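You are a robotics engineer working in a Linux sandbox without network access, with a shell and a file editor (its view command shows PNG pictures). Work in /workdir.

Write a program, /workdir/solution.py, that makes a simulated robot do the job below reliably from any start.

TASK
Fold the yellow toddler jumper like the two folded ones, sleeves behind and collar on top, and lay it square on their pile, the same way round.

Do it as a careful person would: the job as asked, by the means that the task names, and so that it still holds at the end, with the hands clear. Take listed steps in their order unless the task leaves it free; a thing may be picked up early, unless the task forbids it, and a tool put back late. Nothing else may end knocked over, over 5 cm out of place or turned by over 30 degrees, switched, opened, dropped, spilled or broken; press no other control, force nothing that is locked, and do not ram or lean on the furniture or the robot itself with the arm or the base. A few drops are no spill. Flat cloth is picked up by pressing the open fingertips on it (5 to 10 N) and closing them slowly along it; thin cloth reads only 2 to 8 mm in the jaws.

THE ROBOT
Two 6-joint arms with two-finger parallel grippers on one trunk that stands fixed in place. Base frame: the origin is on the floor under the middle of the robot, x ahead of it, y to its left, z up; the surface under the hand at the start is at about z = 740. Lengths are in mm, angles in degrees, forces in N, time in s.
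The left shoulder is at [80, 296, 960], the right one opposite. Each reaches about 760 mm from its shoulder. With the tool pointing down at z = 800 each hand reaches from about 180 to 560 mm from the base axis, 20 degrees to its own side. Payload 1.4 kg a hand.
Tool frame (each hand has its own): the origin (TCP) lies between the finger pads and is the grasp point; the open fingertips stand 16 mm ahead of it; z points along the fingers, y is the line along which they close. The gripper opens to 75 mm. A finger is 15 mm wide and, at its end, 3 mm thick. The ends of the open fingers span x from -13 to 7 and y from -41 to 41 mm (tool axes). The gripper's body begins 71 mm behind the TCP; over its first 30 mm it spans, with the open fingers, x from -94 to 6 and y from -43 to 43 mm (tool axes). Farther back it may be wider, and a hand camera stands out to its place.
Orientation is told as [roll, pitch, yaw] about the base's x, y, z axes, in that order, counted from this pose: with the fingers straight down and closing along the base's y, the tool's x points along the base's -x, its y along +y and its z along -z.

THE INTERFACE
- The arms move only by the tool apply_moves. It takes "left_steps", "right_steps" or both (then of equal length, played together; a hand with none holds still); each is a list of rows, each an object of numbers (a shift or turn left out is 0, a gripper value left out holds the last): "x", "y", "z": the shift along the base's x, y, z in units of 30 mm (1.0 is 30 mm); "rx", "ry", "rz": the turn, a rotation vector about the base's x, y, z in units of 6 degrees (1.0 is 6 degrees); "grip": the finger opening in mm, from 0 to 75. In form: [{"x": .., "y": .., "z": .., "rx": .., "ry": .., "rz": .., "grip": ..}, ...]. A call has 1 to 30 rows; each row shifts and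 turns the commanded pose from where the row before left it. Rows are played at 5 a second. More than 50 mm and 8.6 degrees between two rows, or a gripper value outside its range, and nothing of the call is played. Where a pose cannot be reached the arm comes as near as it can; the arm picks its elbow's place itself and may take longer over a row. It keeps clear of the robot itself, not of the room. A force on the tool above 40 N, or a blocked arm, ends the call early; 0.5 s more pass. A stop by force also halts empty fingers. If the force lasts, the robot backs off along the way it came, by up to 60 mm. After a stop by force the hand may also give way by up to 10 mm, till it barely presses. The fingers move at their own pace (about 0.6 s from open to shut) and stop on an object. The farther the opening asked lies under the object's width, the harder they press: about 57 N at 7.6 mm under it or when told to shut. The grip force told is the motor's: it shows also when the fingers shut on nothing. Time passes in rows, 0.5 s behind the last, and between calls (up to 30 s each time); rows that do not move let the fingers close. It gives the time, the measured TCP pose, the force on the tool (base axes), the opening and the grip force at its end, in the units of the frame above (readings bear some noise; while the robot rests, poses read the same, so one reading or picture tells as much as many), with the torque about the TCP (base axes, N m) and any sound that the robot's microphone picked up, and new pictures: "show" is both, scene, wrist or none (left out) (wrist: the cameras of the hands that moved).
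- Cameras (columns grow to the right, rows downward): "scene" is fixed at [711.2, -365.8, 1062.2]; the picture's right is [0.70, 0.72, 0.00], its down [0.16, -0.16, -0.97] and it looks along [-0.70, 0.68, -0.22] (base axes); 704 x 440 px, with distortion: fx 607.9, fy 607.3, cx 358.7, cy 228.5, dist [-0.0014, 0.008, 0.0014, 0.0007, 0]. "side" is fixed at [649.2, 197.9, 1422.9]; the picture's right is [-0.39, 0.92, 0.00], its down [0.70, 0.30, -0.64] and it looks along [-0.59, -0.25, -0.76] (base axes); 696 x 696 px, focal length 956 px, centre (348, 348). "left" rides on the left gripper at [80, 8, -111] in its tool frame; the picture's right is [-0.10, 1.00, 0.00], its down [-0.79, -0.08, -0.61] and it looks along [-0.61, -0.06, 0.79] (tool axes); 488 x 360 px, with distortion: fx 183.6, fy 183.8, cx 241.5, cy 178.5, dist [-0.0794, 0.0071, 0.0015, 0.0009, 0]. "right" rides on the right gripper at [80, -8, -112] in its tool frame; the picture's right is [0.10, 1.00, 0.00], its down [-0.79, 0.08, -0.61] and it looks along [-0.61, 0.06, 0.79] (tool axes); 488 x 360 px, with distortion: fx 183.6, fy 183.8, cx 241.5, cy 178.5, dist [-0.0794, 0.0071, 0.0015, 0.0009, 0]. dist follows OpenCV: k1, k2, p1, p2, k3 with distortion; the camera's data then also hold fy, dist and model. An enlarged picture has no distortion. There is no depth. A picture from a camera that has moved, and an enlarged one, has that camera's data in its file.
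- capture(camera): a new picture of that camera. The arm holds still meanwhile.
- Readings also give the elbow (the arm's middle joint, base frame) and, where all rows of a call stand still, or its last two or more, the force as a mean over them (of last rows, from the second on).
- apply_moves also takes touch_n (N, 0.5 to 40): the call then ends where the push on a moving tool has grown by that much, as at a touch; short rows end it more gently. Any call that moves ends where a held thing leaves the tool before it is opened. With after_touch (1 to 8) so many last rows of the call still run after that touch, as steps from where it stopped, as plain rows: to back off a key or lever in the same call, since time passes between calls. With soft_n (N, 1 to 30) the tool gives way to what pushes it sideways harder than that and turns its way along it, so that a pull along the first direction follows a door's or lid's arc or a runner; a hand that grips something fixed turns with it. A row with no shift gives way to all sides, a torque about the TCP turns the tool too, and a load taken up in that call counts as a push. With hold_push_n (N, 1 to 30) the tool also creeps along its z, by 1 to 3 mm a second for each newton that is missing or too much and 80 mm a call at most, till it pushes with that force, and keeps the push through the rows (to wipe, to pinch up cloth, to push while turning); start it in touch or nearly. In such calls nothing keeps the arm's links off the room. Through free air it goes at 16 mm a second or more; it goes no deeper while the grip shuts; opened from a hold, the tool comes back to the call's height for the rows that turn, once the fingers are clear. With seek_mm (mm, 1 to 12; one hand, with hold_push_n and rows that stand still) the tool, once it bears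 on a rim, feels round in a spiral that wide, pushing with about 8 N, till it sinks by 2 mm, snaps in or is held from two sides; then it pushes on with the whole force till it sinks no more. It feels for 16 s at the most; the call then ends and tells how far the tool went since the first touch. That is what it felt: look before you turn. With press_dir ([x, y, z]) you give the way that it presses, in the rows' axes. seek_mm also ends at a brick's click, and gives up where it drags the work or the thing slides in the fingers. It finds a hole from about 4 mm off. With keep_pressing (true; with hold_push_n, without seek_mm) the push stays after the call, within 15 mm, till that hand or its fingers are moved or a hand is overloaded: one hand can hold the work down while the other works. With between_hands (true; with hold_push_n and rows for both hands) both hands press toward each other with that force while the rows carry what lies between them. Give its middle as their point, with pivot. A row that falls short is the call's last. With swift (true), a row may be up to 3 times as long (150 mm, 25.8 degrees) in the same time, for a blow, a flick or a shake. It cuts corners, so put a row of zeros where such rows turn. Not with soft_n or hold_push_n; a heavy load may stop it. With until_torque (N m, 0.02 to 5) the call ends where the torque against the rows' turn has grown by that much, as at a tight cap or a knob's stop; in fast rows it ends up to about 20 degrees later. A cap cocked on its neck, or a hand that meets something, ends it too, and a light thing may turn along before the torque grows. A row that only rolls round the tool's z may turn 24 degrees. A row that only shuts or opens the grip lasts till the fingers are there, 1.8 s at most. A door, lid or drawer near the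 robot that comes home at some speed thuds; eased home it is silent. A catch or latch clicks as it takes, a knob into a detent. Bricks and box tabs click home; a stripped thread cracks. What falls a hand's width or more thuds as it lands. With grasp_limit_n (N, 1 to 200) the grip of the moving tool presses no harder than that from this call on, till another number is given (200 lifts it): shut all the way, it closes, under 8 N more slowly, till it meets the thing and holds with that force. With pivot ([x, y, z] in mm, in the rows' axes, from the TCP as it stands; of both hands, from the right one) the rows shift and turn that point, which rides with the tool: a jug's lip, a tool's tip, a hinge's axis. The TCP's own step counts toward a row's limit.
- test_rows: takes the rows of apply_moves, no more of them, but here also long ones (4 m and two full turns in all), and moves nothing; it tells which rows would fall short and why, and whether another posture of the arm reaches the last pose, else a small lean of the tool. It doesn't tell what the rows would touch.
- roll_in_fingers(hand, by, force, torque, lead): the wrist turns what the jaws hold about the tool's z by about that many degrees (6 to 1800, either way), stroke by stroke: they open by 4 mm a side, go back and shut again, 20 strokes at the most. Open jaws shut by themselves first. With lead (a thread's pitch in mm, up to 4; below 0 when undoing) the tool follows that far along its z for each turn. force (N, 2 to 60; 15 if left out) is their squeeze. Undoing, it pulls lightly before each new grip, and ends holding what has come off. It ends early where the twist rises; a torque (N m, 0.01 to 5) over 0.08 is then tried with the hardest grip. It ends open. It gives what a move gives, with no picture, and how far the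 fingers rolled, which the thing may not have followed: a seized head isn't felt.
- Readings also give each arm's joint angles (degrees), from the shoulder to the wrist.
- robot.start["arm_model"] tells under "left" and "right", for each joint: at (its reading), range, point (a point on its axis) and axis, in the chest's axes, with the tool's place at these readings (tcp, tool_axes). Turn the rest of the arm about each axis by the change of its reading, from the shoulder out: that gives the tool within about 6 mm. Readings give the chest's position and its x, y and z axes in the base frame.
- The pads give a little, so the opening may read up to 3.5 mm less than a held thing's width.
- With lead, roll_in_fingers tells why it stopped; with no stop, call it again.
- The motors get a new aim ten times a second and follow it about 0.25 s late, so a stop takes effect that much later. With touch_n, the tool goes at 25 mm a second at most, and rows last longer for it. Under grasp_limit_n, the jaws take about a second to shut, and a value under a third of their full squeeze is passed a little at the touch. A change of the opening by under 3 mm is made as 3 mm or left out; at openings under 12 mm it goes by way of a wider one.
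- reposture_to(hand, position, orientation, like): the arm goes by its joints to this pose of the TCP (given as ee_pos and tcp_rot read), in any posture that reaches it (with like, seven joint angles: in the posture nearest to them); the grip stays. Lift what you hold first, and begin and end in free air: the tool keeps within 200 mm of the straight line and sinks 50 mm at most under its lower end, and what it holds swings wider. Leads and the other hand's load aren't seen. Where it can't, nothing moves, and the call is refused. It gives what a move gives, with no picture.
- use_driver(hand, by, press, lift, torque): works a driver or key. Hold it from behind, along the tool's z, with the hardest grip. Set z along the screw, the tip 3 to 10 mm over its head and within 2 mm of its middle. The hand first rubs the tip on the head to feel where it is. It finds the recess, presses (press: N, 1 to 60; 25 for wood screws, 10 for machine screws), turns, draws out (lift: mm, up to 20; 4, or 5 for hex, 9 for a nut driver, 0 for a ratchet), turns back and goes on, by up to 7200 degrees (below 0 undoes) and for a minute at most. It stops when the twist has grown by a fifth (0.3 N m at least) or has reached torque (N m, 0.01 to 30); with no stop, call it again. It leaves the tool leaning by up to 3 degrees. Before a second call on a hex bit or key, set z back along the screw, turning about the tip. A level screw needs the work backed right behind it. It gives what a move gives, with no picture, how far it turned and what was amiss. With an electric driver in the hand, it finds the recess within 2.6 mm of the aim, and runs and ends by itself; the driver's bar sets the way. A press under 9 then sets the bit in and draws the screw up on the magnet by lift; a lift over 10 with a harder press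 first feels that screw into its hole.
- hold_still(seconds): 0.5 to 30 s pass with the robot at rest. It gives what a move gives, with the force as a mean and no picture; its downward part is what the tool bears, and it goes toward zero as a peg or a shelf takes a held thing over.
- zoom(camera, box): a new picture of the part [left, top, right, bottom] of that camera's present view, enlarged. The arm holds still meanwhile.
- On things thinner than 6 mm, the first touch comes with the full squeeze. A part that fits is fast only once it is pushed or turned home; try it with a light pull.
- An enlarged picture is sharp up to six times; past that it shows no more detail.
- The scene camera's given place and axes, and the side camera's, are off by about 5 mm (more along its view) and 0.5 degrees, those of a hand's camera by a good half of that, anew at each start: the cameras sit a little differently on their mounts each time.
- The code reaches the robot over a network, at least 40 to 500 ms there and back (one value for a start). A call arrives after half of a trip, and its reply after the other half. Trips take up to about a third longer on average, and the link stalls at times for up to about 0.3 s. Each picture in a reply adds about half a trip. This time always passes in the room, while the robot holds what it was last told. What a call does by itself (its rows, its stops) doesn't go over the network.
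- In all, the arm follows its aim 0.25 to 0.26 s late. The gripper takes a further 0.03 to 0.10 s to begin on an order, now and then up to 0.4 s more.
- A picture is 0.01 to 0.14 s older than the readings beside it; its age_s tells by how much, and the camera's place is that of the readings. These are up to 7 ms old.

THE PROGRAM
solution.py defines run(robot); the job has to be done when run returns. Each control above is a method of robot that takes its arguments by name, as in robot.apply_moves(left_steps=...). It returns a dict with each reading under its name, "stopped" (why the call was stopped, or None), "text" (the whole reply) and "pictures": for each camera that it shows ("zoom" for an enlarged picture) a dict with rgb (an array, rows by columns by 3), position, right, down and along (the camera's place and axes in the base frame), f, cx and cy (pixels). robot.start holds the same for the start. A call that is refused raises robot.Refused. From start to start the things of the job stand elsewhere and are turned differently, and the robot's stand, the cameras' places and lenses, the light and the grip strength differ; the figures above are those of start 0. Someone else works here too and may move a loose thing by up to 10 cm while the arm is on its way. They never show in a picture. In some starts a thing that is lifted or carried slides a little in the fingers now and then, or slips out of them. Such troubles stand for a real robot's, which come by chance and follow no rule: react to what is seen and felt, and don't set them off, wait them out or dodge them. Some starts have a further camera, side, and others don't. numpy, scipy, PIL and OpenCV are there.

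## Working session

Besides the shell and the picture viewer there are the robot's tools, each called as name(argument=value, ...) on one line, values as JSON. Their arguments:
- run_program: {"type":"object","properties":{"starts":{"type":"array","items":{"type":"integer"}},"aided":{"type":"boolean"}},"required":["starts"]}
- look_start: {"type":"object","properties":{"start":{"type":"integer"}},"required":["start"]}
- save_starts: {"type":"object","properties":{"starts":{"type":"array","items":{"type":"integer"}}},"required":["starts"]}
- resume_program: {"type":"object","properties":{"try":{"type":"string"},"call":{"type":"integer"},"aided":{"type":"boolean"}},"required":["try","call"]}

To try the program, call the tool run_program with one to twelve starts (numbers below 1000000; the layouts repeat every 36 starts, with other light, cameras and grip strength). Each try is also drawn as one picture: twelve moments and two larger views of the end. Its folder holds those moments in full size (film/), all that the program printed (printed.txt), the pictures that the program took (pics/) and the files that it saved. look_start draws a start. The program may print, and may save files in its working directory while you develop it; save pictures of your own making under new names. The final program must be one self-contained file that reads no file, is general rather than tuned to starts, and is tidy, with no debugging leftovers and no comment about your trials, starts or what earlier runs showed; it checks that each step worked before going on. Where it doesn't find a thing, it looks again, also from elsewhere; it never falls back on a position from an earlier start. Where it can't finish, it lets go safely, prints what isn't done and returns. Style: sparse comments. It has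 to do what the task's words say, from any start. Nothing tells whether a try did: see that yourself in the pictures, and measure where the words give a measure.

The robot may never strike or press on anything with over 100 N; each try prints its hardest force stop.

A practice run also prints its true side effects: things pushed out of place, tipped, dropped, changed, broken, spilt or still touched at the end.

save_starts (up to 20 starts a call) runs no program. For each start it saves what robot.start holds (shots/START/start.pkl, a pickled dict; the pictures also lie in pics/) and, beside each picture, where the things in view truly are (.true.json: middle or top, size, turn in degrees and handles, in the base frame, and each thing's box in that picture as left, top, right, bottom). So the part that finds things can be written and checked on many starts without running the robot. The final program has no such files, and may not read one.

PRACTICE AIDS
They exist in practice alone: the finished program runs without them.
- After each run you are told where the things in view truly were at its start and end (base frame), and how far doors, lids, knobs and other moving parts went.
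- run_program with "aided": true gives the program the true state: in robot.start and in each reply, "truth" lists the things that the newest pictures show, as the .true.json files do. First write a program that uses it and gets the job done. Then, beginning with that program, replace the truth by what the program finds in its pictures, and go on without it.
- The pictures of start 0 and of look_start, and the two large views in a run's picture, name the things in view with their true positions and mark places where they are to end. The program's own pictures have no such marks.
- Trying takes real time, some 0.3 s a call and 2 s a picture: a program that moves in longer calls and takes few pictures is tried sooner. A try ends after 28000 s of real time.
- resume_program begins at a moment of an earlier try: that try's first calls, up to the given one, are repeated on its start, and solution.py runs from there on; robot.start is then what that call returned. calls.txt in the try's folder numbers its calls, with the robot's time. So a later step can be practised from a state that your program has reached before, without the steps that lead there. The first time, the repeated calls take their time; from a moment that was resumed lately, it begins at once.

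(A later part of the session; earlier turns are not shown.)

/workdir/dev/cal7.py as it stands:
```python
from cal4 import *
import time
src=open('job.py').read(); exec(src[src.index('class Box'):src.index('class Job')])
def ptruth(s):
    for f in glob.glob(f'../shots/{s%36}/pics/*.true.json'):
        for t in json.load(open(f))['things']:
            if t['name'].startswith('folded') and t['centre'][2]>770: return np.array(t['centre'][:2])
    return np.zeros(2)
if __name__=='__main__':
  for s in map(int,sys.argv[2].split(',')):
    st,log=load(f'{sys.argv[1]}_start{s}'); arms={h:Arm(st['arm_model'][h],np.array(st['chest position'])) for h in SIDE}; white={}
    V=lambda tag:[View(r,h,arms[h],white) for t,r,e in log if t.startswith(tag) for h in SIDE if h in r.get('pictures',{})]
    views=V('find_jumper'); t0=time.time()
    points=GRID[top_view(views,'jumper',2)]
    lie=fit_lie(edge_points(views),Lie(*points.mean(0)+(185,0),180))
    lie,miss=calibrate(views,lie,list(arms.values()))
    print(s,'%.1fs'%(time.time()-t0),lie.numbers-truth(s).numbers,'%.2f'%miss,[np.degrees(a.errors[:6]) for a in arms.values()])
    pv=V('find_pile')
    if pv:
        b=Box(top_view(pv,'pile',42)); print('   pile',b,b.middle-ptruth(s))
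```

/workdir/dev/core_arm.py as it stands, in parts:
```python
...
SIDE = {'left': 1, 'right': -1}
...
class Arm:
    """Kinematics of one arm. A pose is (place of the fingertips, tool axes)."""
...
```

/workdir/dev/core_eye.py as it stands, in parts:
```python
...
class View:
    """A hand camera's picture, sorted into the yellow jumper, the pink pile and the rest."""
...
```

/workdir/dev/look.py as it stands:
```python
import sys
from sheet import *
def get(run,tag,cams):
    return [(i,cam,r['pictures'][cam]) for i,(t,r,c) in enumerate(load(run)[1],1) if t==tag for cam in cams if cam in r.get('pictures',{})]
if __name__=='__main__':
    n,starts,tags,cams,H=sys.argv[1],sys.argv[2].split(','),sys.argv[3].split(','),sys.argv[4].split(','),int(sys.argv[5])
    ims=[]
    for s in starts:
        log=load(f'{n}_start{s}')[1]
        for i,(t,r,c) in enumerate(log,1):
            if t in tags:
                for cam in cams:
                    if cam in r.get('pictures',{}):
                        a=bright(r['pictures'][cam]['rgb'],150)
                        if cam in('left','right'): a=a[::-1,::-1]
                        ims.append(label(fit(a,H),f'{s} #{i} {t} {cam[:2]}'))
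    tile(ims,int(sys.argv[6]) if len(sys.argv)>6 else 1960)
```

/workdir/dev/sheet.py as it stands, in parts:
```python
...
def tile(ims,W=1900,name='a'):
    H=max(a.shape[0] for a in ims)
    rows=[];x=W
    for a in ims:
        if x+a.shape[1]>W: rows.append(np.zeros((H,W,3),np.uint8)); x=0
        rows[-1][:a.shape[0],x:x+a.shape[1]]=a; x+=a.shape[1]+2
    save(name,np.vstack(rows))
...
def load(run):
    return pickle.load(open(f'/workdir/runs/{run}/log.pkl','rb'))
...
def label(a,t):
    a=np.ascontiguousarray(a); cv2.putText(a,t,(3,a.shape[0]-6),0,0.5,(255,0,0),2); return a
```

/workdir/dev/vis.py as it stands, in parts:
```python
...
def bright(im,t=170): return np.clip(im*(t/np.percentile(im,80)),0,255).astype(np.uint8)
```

View /workdir/v/a.png

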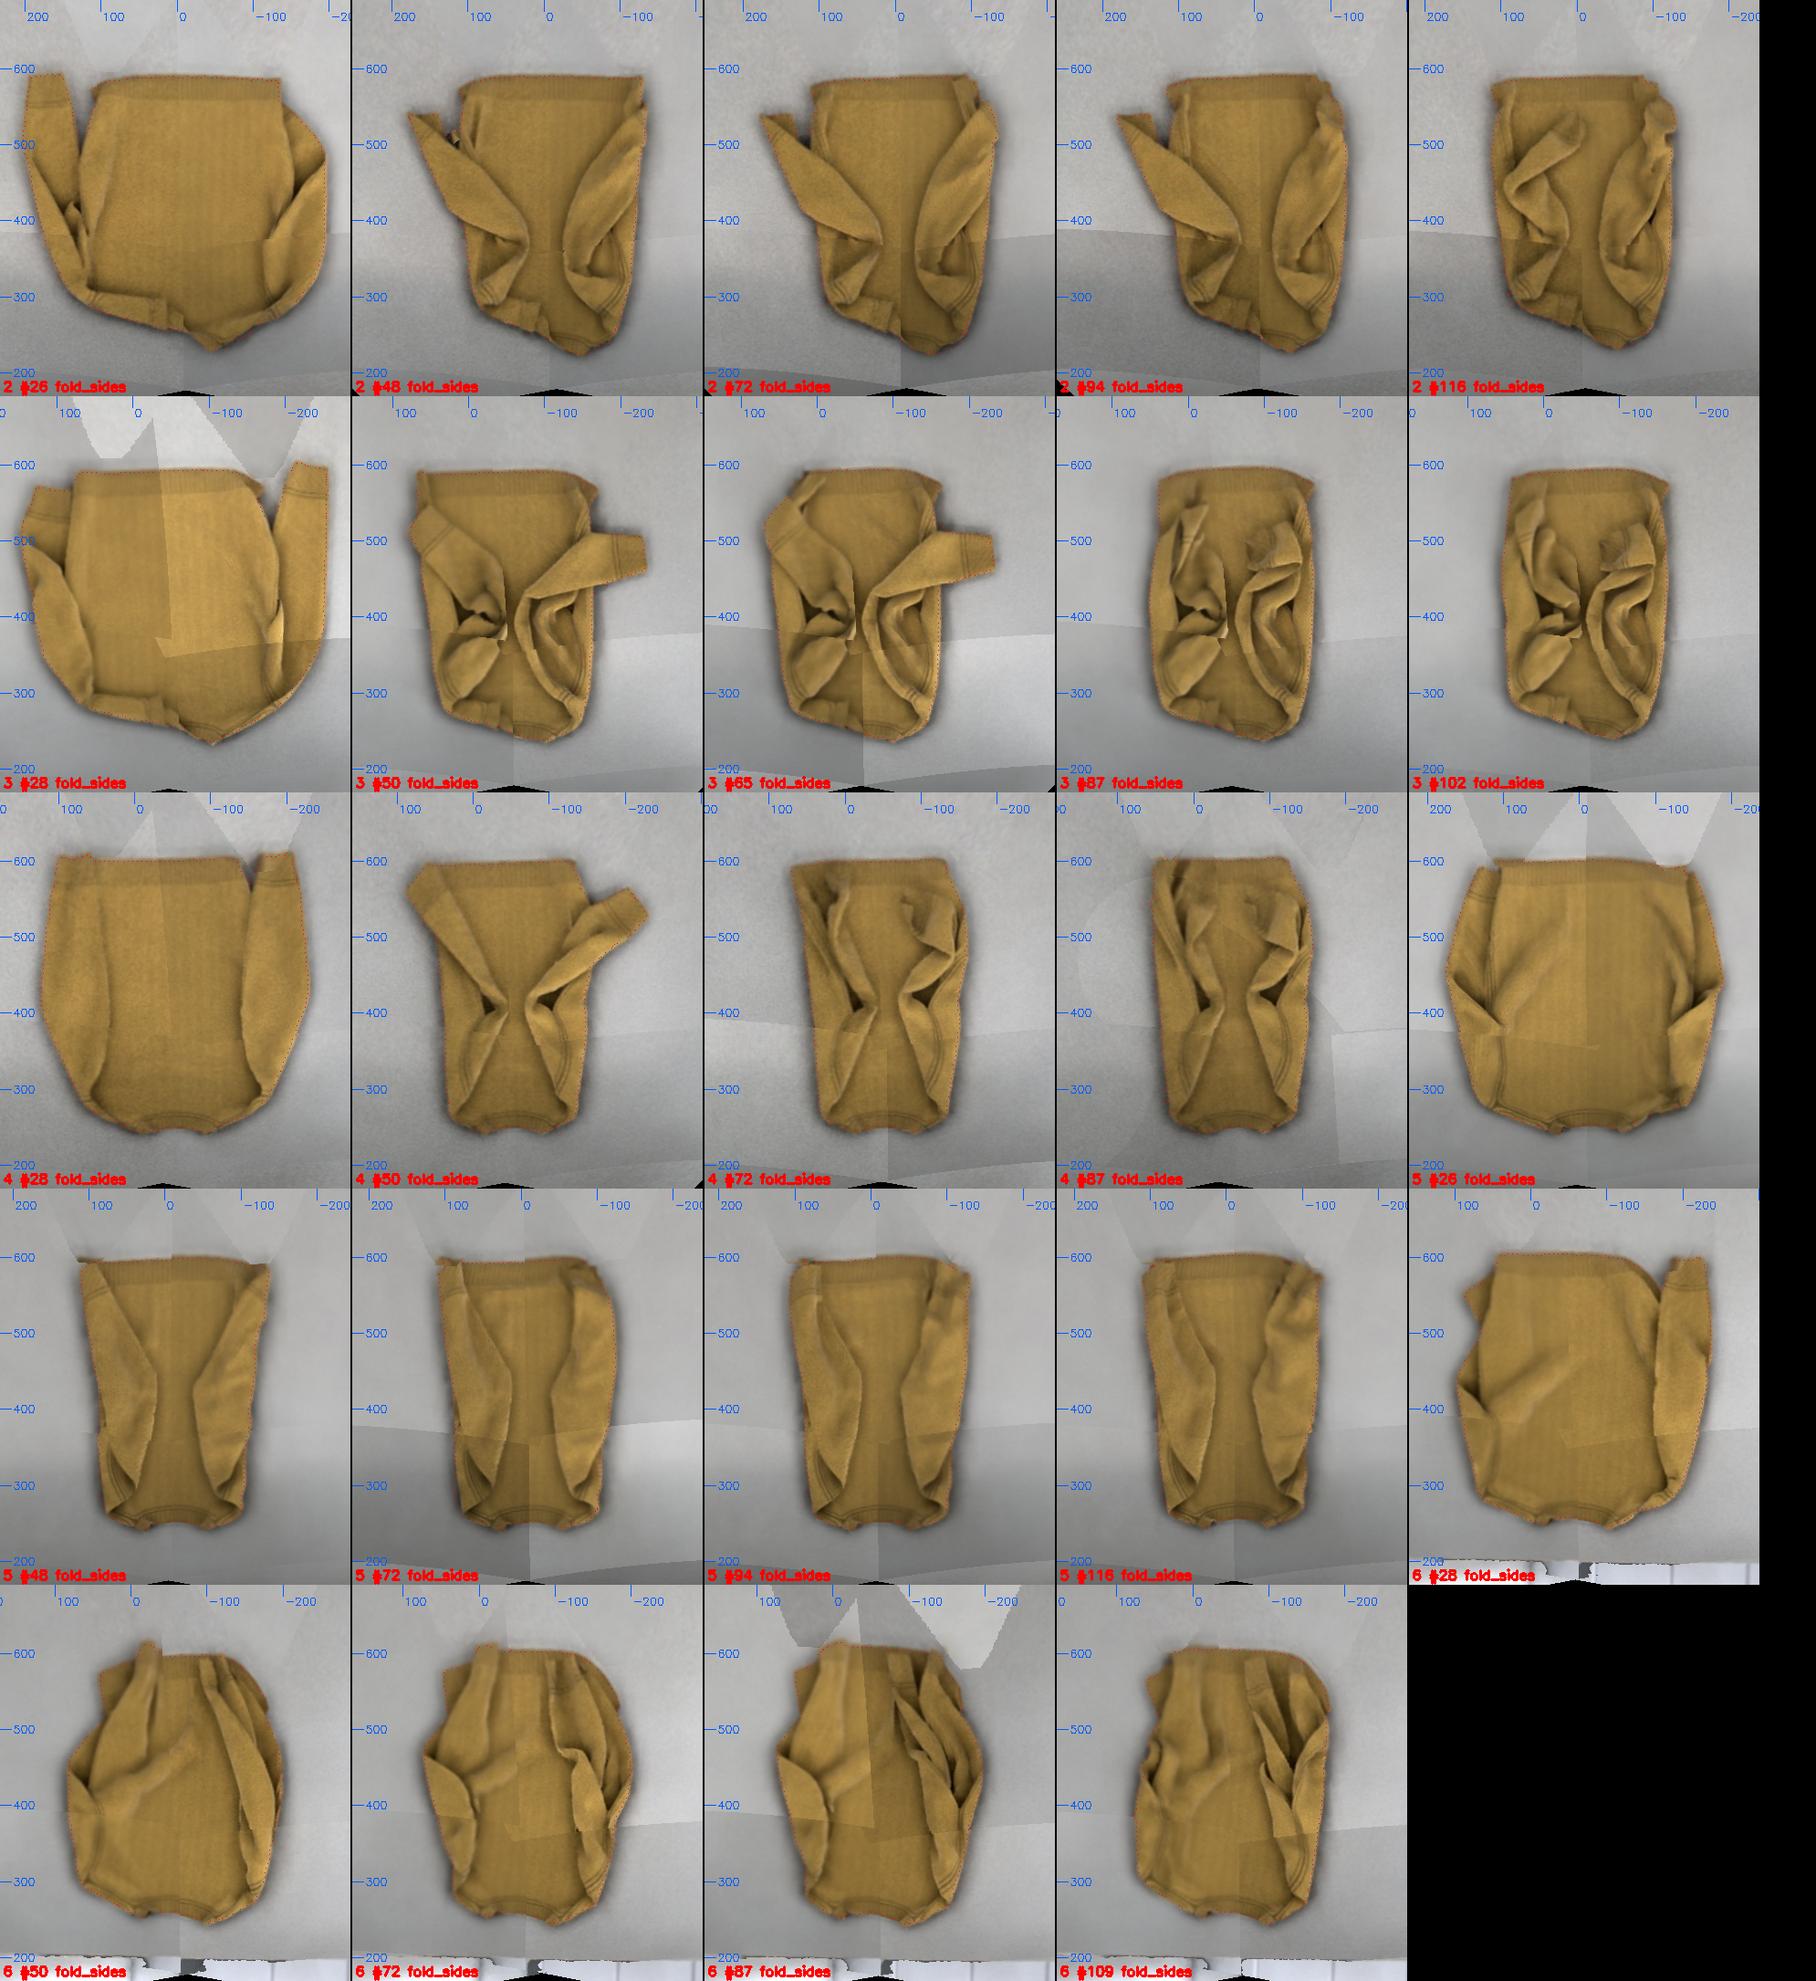

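```bash
cd /workdir/dev; python3 tv.py 013 7,8,10,11 fold_sides 230 1.2 6
```

```text
(no output)
```

View /workdir/v/a.png

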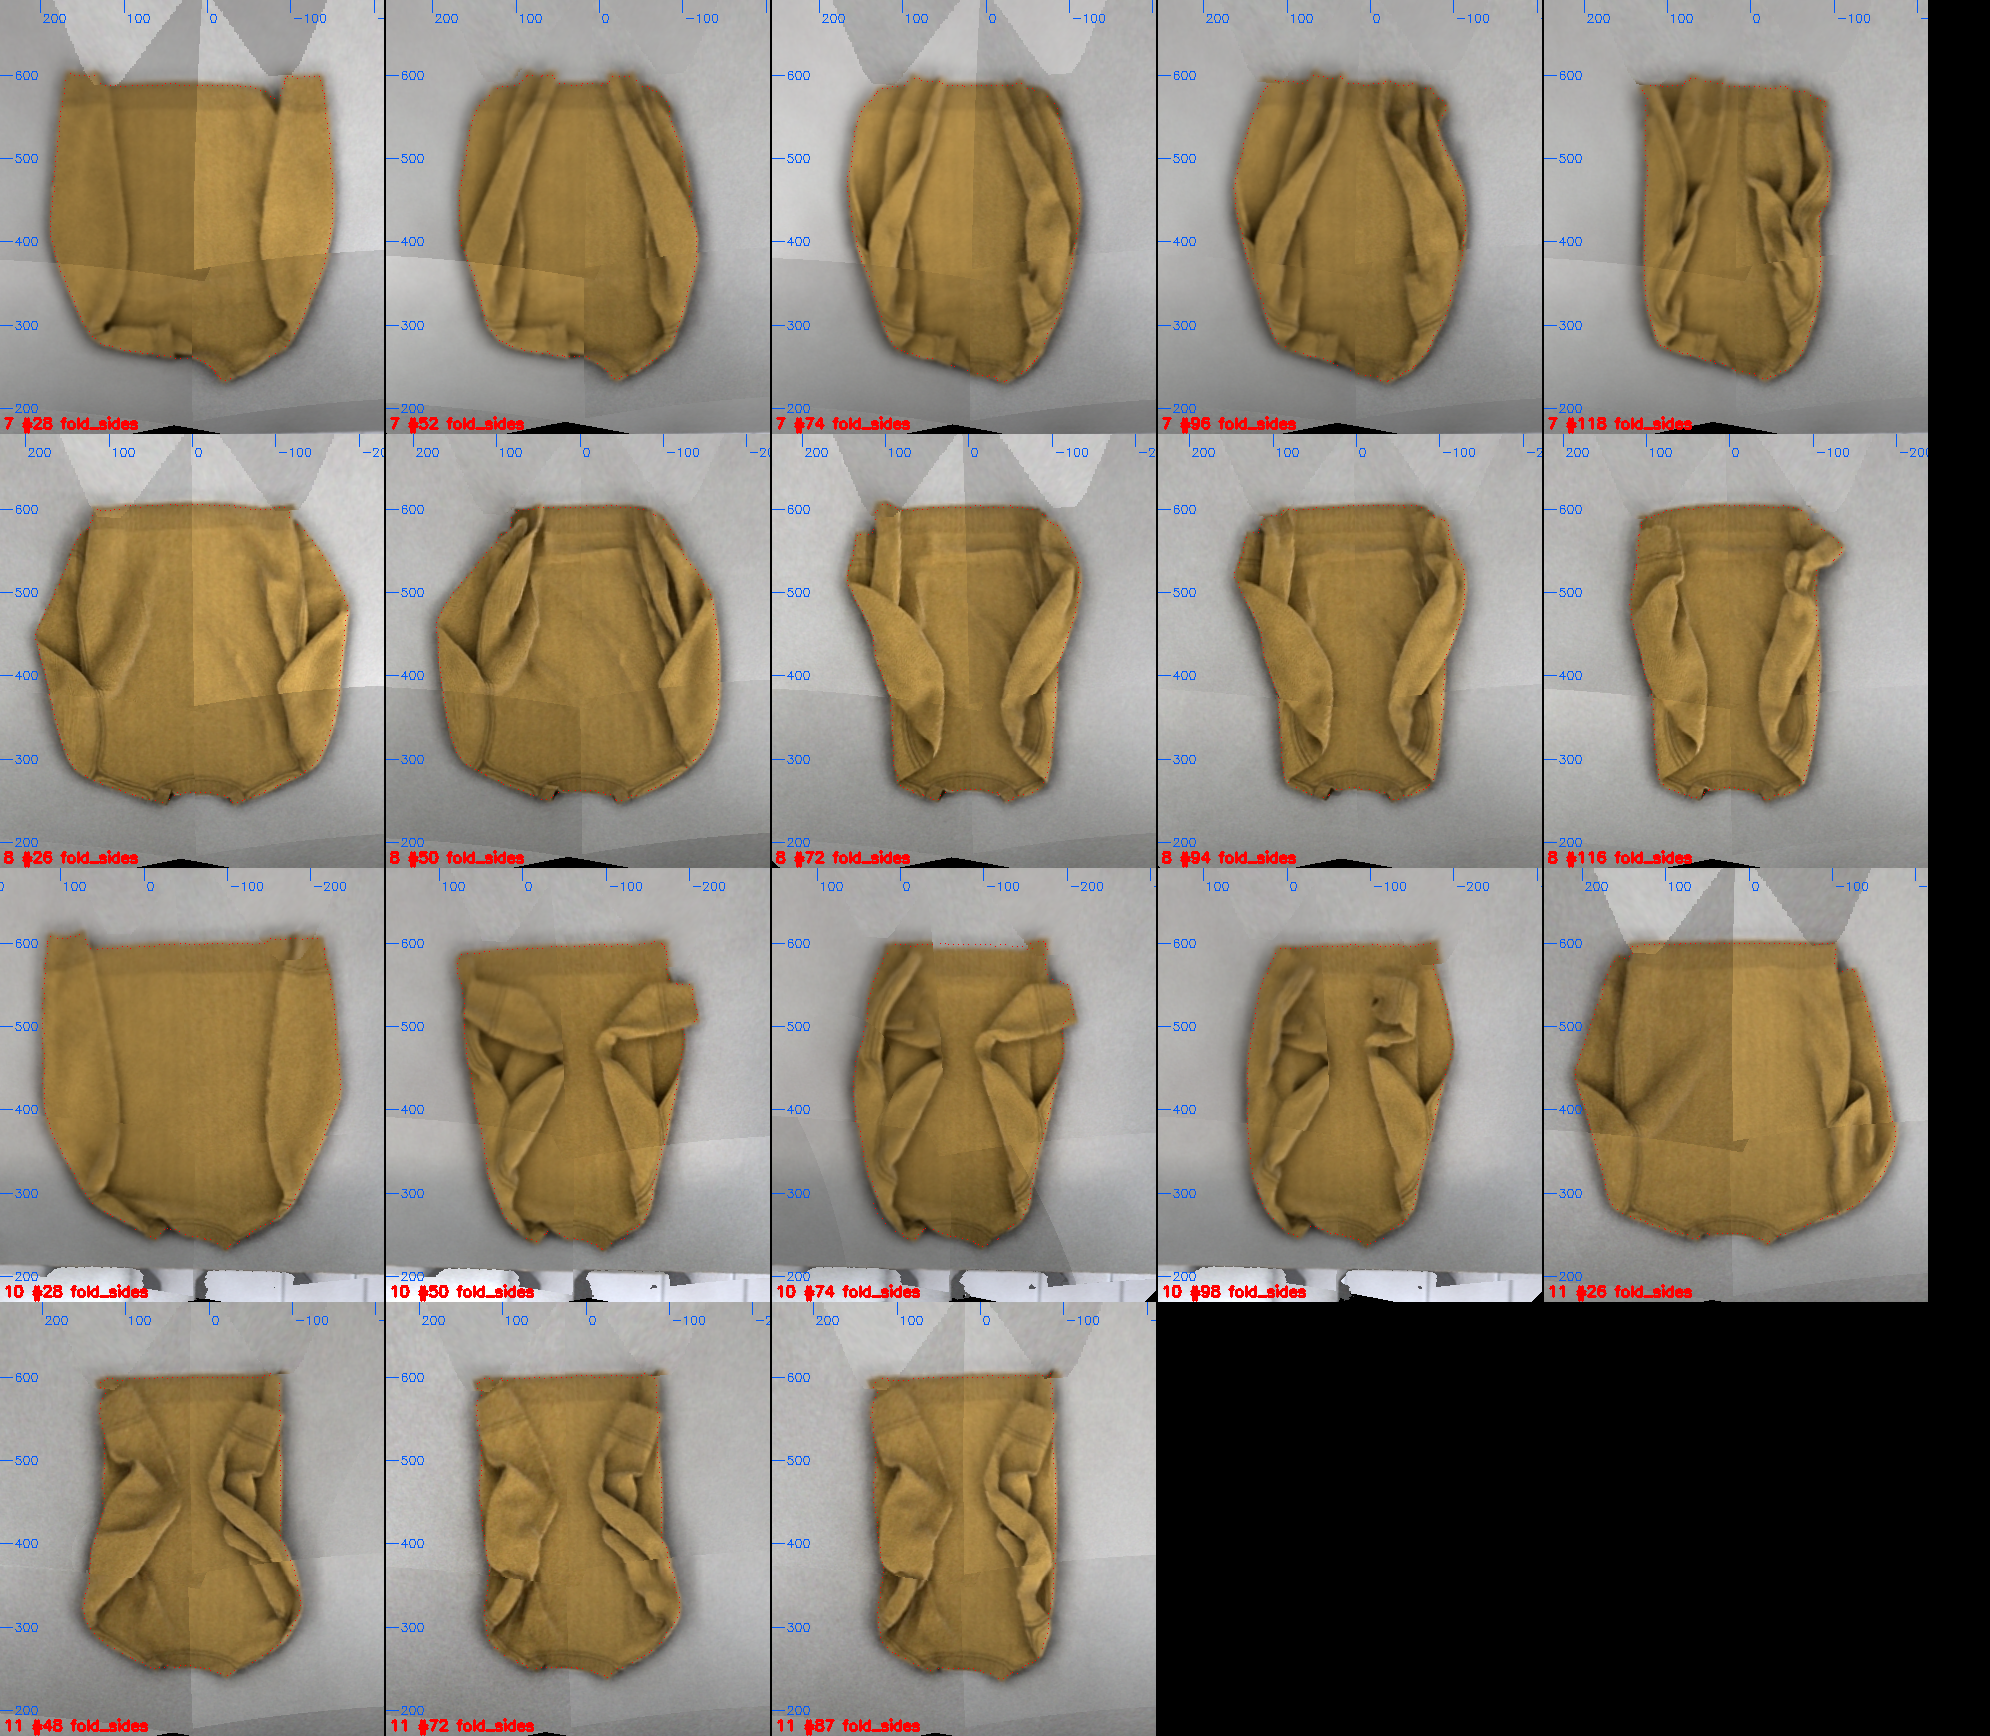

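```bash
cd /workdir/runs; for s in 2 3 7 10 4 5 6 8 11; do echo "== $s"; grep -A2 'turn_over/pinch' 013_start$s/log.txt | grep -v '^--' | tail -9 | awk '/^#/{printf "%s ", $4} /^    [lr]/{print}' | sed 's/err.*F/F/' | sed -n '1,6p' | awk 'NR==1||NR==2||NR==5||NR==6' | cut -c1-130; done
```

```text
== 2
t=30.5     l 6 tip [570.6 184.3 743.6] [-3.0, -37.0, -58.5] F [0.5, 0.5, 6.1] w 36.1 0.1
    r 6 tip [579.9 -35.  748.7] [-2.4, -37.8, 70.1] F [0.7, 0.1, 5.9] w 36.1 0.1
t=39.8     l 4 tip [570.4 181.5 759.6] [-3.7, -38.2, -58.7] F [0.8, -0.5, -0.4] w 3.4 14.1
    r 4 tip [579.3 -32.7 761.9] [-2.3, -38.5, 70.4] F [-2.2, -0.1, -1.0] w 2.2 51.5
== 3
t=27.0     l 6 tip [613.9  58.8 747. ] [1.7, -38.3, -67.6] F [2.7, -0.8, 7.1] w 36.0 0.0
    r 6 tip [ 612.8 -159.8  750.4] [-1.3, -38.8, 64.8] F [1.7, 0.2, 5.8] w 36.0 0.0
t=31.4     l 4 tip [611.6  58.6 755.8] [0.6, -38.0, -67.5] F [0.6, -1.4, -0.8] w 2.3 60.1
    r 4 tip [ 612.5 -154.8  764.4] [-0.8, -39.6, 65.3] F [3.4, 1.2, -0.6] w 2.6 60.9
== 7
t=25.1     l 6 tip [560.1 156.4 743.6] [2.5, -35.1, -67.1] F [0.0, -1.0, 5.1] w 35.9 0.1
    r 6 tip [558.1 -64.2 742.3] [5.3, -36.6, 60.2] F [0.9, 0.7, 5.6] w 35.9 0.1
t=28.9     l 4 tip [559.2 153.3 757.4] [2.0, -35.9, -67.4] F [-0.2, -1.7, -0.4] w 3.8 6.2
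    r 4 tip [556.2 -61.2 754.5] [6.2, -37.3, 60.1] F [1.6, 1.1, -0.1] w 2.4 52.7
== 10
t=26.7     l 6 tip [609.9  58.4 743. ] [-1.4, -35.2, -62.6] F [-0.7, 0.1, 6.5] w 36.0 0.0
    r 6 tip [ 610.8 -157.1  751.9] [-2.3, -39.2, 65.3] F [-1.1, -0.6, 5.7] w 36.0 0.1
t=39.6     l 4 tip [609.8  55.3 755.3] [-2.0, -36.1, -63.0] F [3.1, -0.8, -0.1] w 3.2 11.8
    r 4 tip [ 610.8 -155.3  767.5] [-2.0, -39.8, 65.5] F [-0.7, -0.3, -0.7] w 3.6 16.3
== 4
t=27.6     l 6 tip [594.6 102.1 750.1] [3.0, -39.1, -69.8] F [0.7, 0.6, 9.5] w 35.9 0.2
    r 6 tip [ 582.  -113.4  745.5] [2.4, -37.0, 58.6] F [-0.2, 0.6, 5.5] w 35.9 0.0
t=41.0     l 4 tip [590.9  99.4 762.1] [1.9, -39.7, -69.9] F [-0.7, 0.7, 0.2] w 2.5 55.1
    r 4 tip [ 581.3 -110.4  754.7] [3.6, -37.3, 58.4] F [0.4, 0.5, -0.2] w 4.0 6.7
== 5
t=25.9     l 6 tip [531.3 171.3 747. ] [0.3, -37.7, -67.8] F [0.8, -0.9, 6.6] w 36.0 0.1
    r 6 tip [518.2 -43.6 753.9] [-4.0, -39.6, 64.2] F [0.2, -0.5, 3.8] w 36.0 0.0
t=29.9     l 4 tip [530.1 168.6 762.3] [-0.7, -38.9, -67.8] F [1.3, 0.0, -0.3] w 2.8 9.9
    r 4 tip [517.9 -40.3 768.4] [-3.6, -40.4, 64.5] F [0.4, 0.8, -1.0] w 2.8 8.7
== 6
t=32.3     l 6 tip [612.1  11.2 750.1] [-2.6, -39.6, -62.2] F [2.6, -1.2, 7.5] w 36.0 0.0
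    r 6 tip [ 610.7 -212.6  753.3] [-3.6, -40.2, 67.2] F [0.0, 0.9, 5.8] w 36.0 0.0
t=45.8     l 4 tip [608.2   8.  760.4] [-3.7, -39.9, -62.0] F [0.7, -0.4, -0.9] w 2.2 54.6
    r 4 tip [ 607.4 -207.9  765.9] [-2.7, -41.1, 67.3] F [0.1, 0.4, -1.6] w 3.2 5.4
== 8
t=28.1     l 6 tip [560.9 107.6 749. ] [2.8, -37.5, -67.6] F [1.8, 0.6, 5.3] w 36.0 0.0
    r 6 tip [ 560.3 -108.7  747.1] [-1.8, -36.8, 65.8] F [0.6, 0.5, 5.8] w 36.0 0.1
t=37.0     l 4 tip [559.5 104.9 764. ] [2.1, -38.8, -67.7] F [0.4, -0.5, -0.9] w 2.5 10.8
    r 4 tip [ 560.7 -105.6  762. ] [-1.0, -37.7, 65.9] F [-0.3, 1.1, -1.2] w 2.9 10.0
== 11
t=29.7     l 6 tip [509.9 160.3 748.7] [1.3, -38.3, -64.4] F [-0.8, 1.0, 6.3] w 36.0 0.1
    r 6 tip [511.9 -61.1 750.5] [-4.0, -37.8, 68.6] F [0.0, -0.2, 4.1] w 36.0 0.0
t=34.2     l 4 tip [507.8 156.5 762.3] [0.4, -39.1, -64.5] F [0.3, -1.0, 0.2] w 2.6 7.5
    r 4 tip [512.9 -57.  766.9] [-3.7, -38.7, 69.0] F [0.5, -0.4, -1.3] w 3.6 14.6
```

```bash
cd /workdir/dev; python3 look.py 013 2,3,7,5,8,11 turn_over/look left,right 360 
```

```text
(no output)
```

View /workdir/v/a.png

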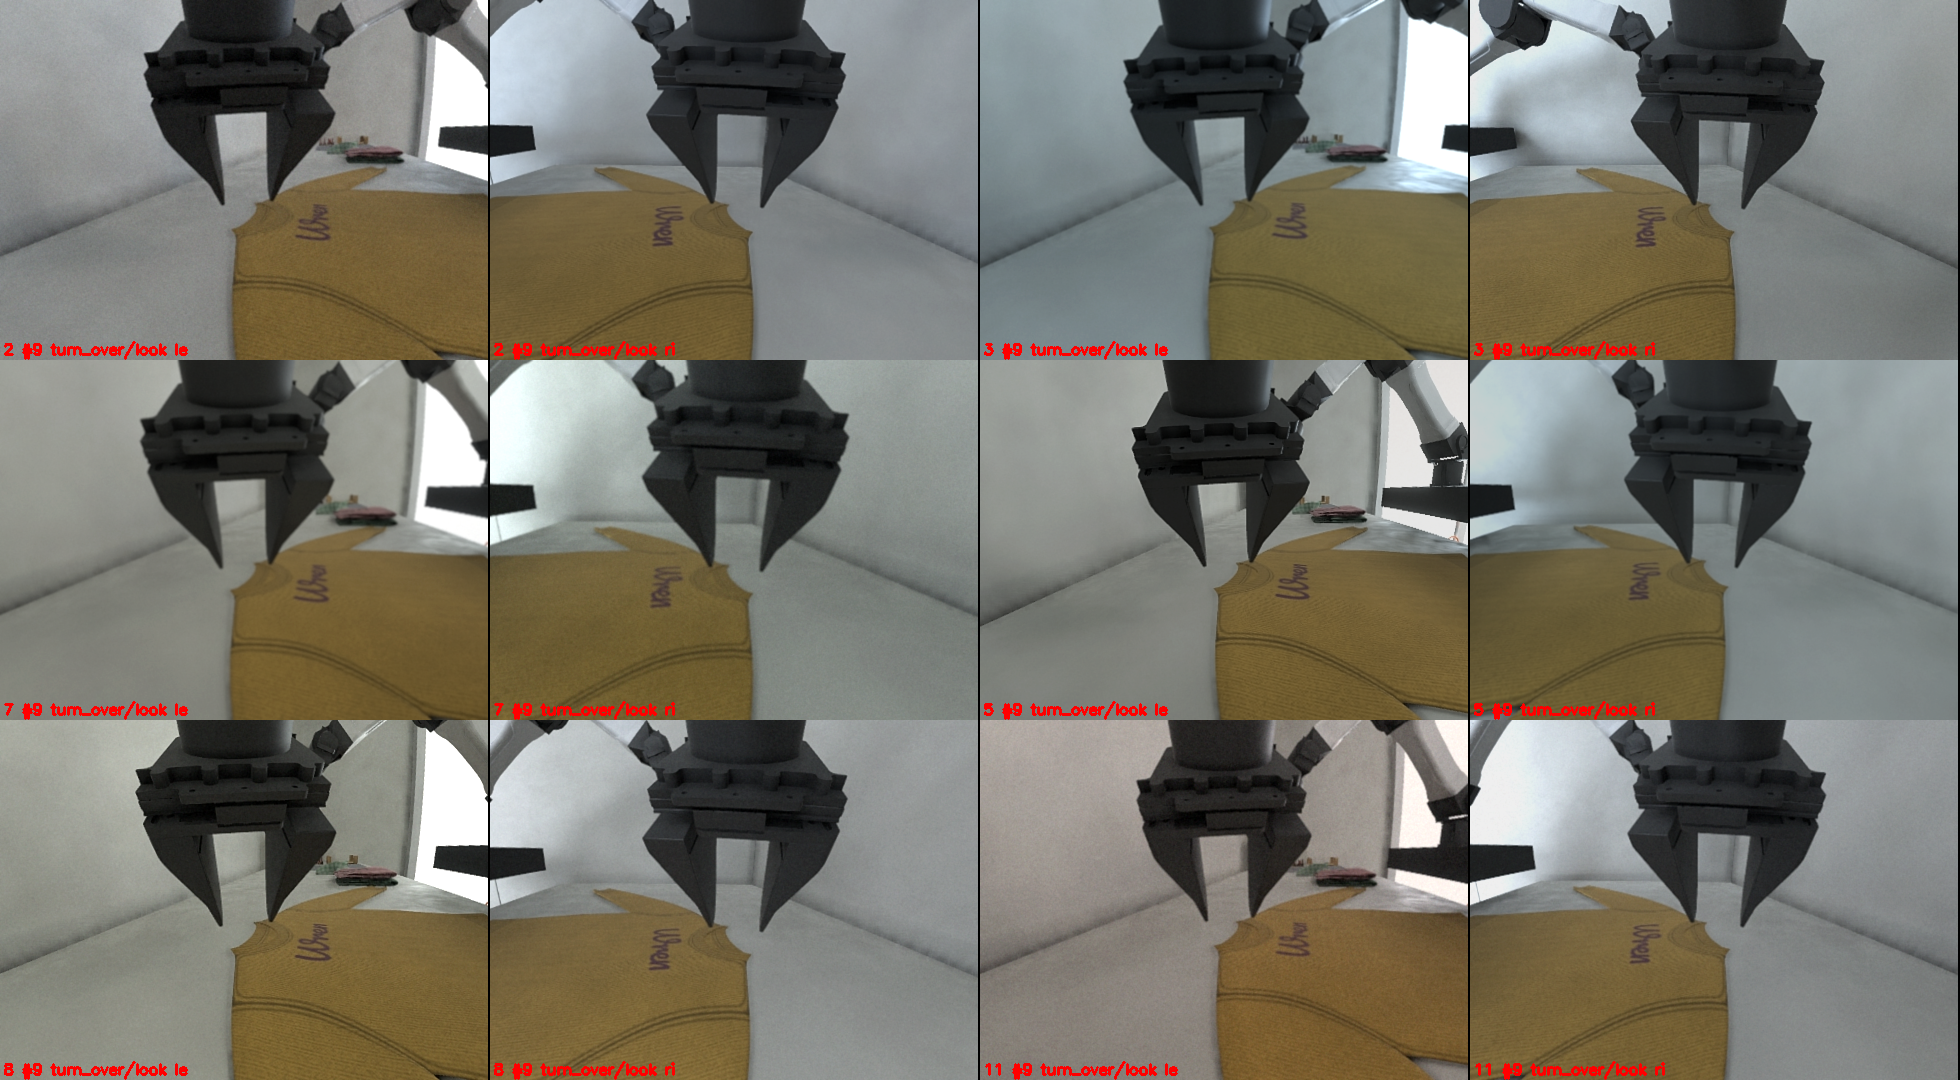

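```bash
cd /workdir/dev; cat > pv.py <<'E'
from cal7 import *
from sheet import tile,label,bright
ims=[]
for s in map(int,sys.argv[2].split(',')):
    st,log=load(f'{sys.argv[1]}_start{s}'); arms={h:Arm(st['arm_model'][h],np.array(st['chest position'])) for h in SIDE}; white={}
    for t,r,e in log:
        if 'right' in r.get('pictures',{}):
            if not white or t.startswith(sys.argv[3]):
                arms['right'].errors=e['right']; v=View(r,'right',arms['right'],white)
            if t.startswith(sys.argv[3]):
                a=bright(r['pictures']['right']['rgb'],150).copy(); m=v.masks[sys.argv[4]]; a[m&~ndimage.binary_erosion(m)]=(0,0,255)
                ims.append(label(a[::-1,::-1].copy(),f'{s} {v.place.round()}'))
tile(ims,1960)
E
python3 pv.py 012 7,9 find_pile pile
```

```text
(no output)
```

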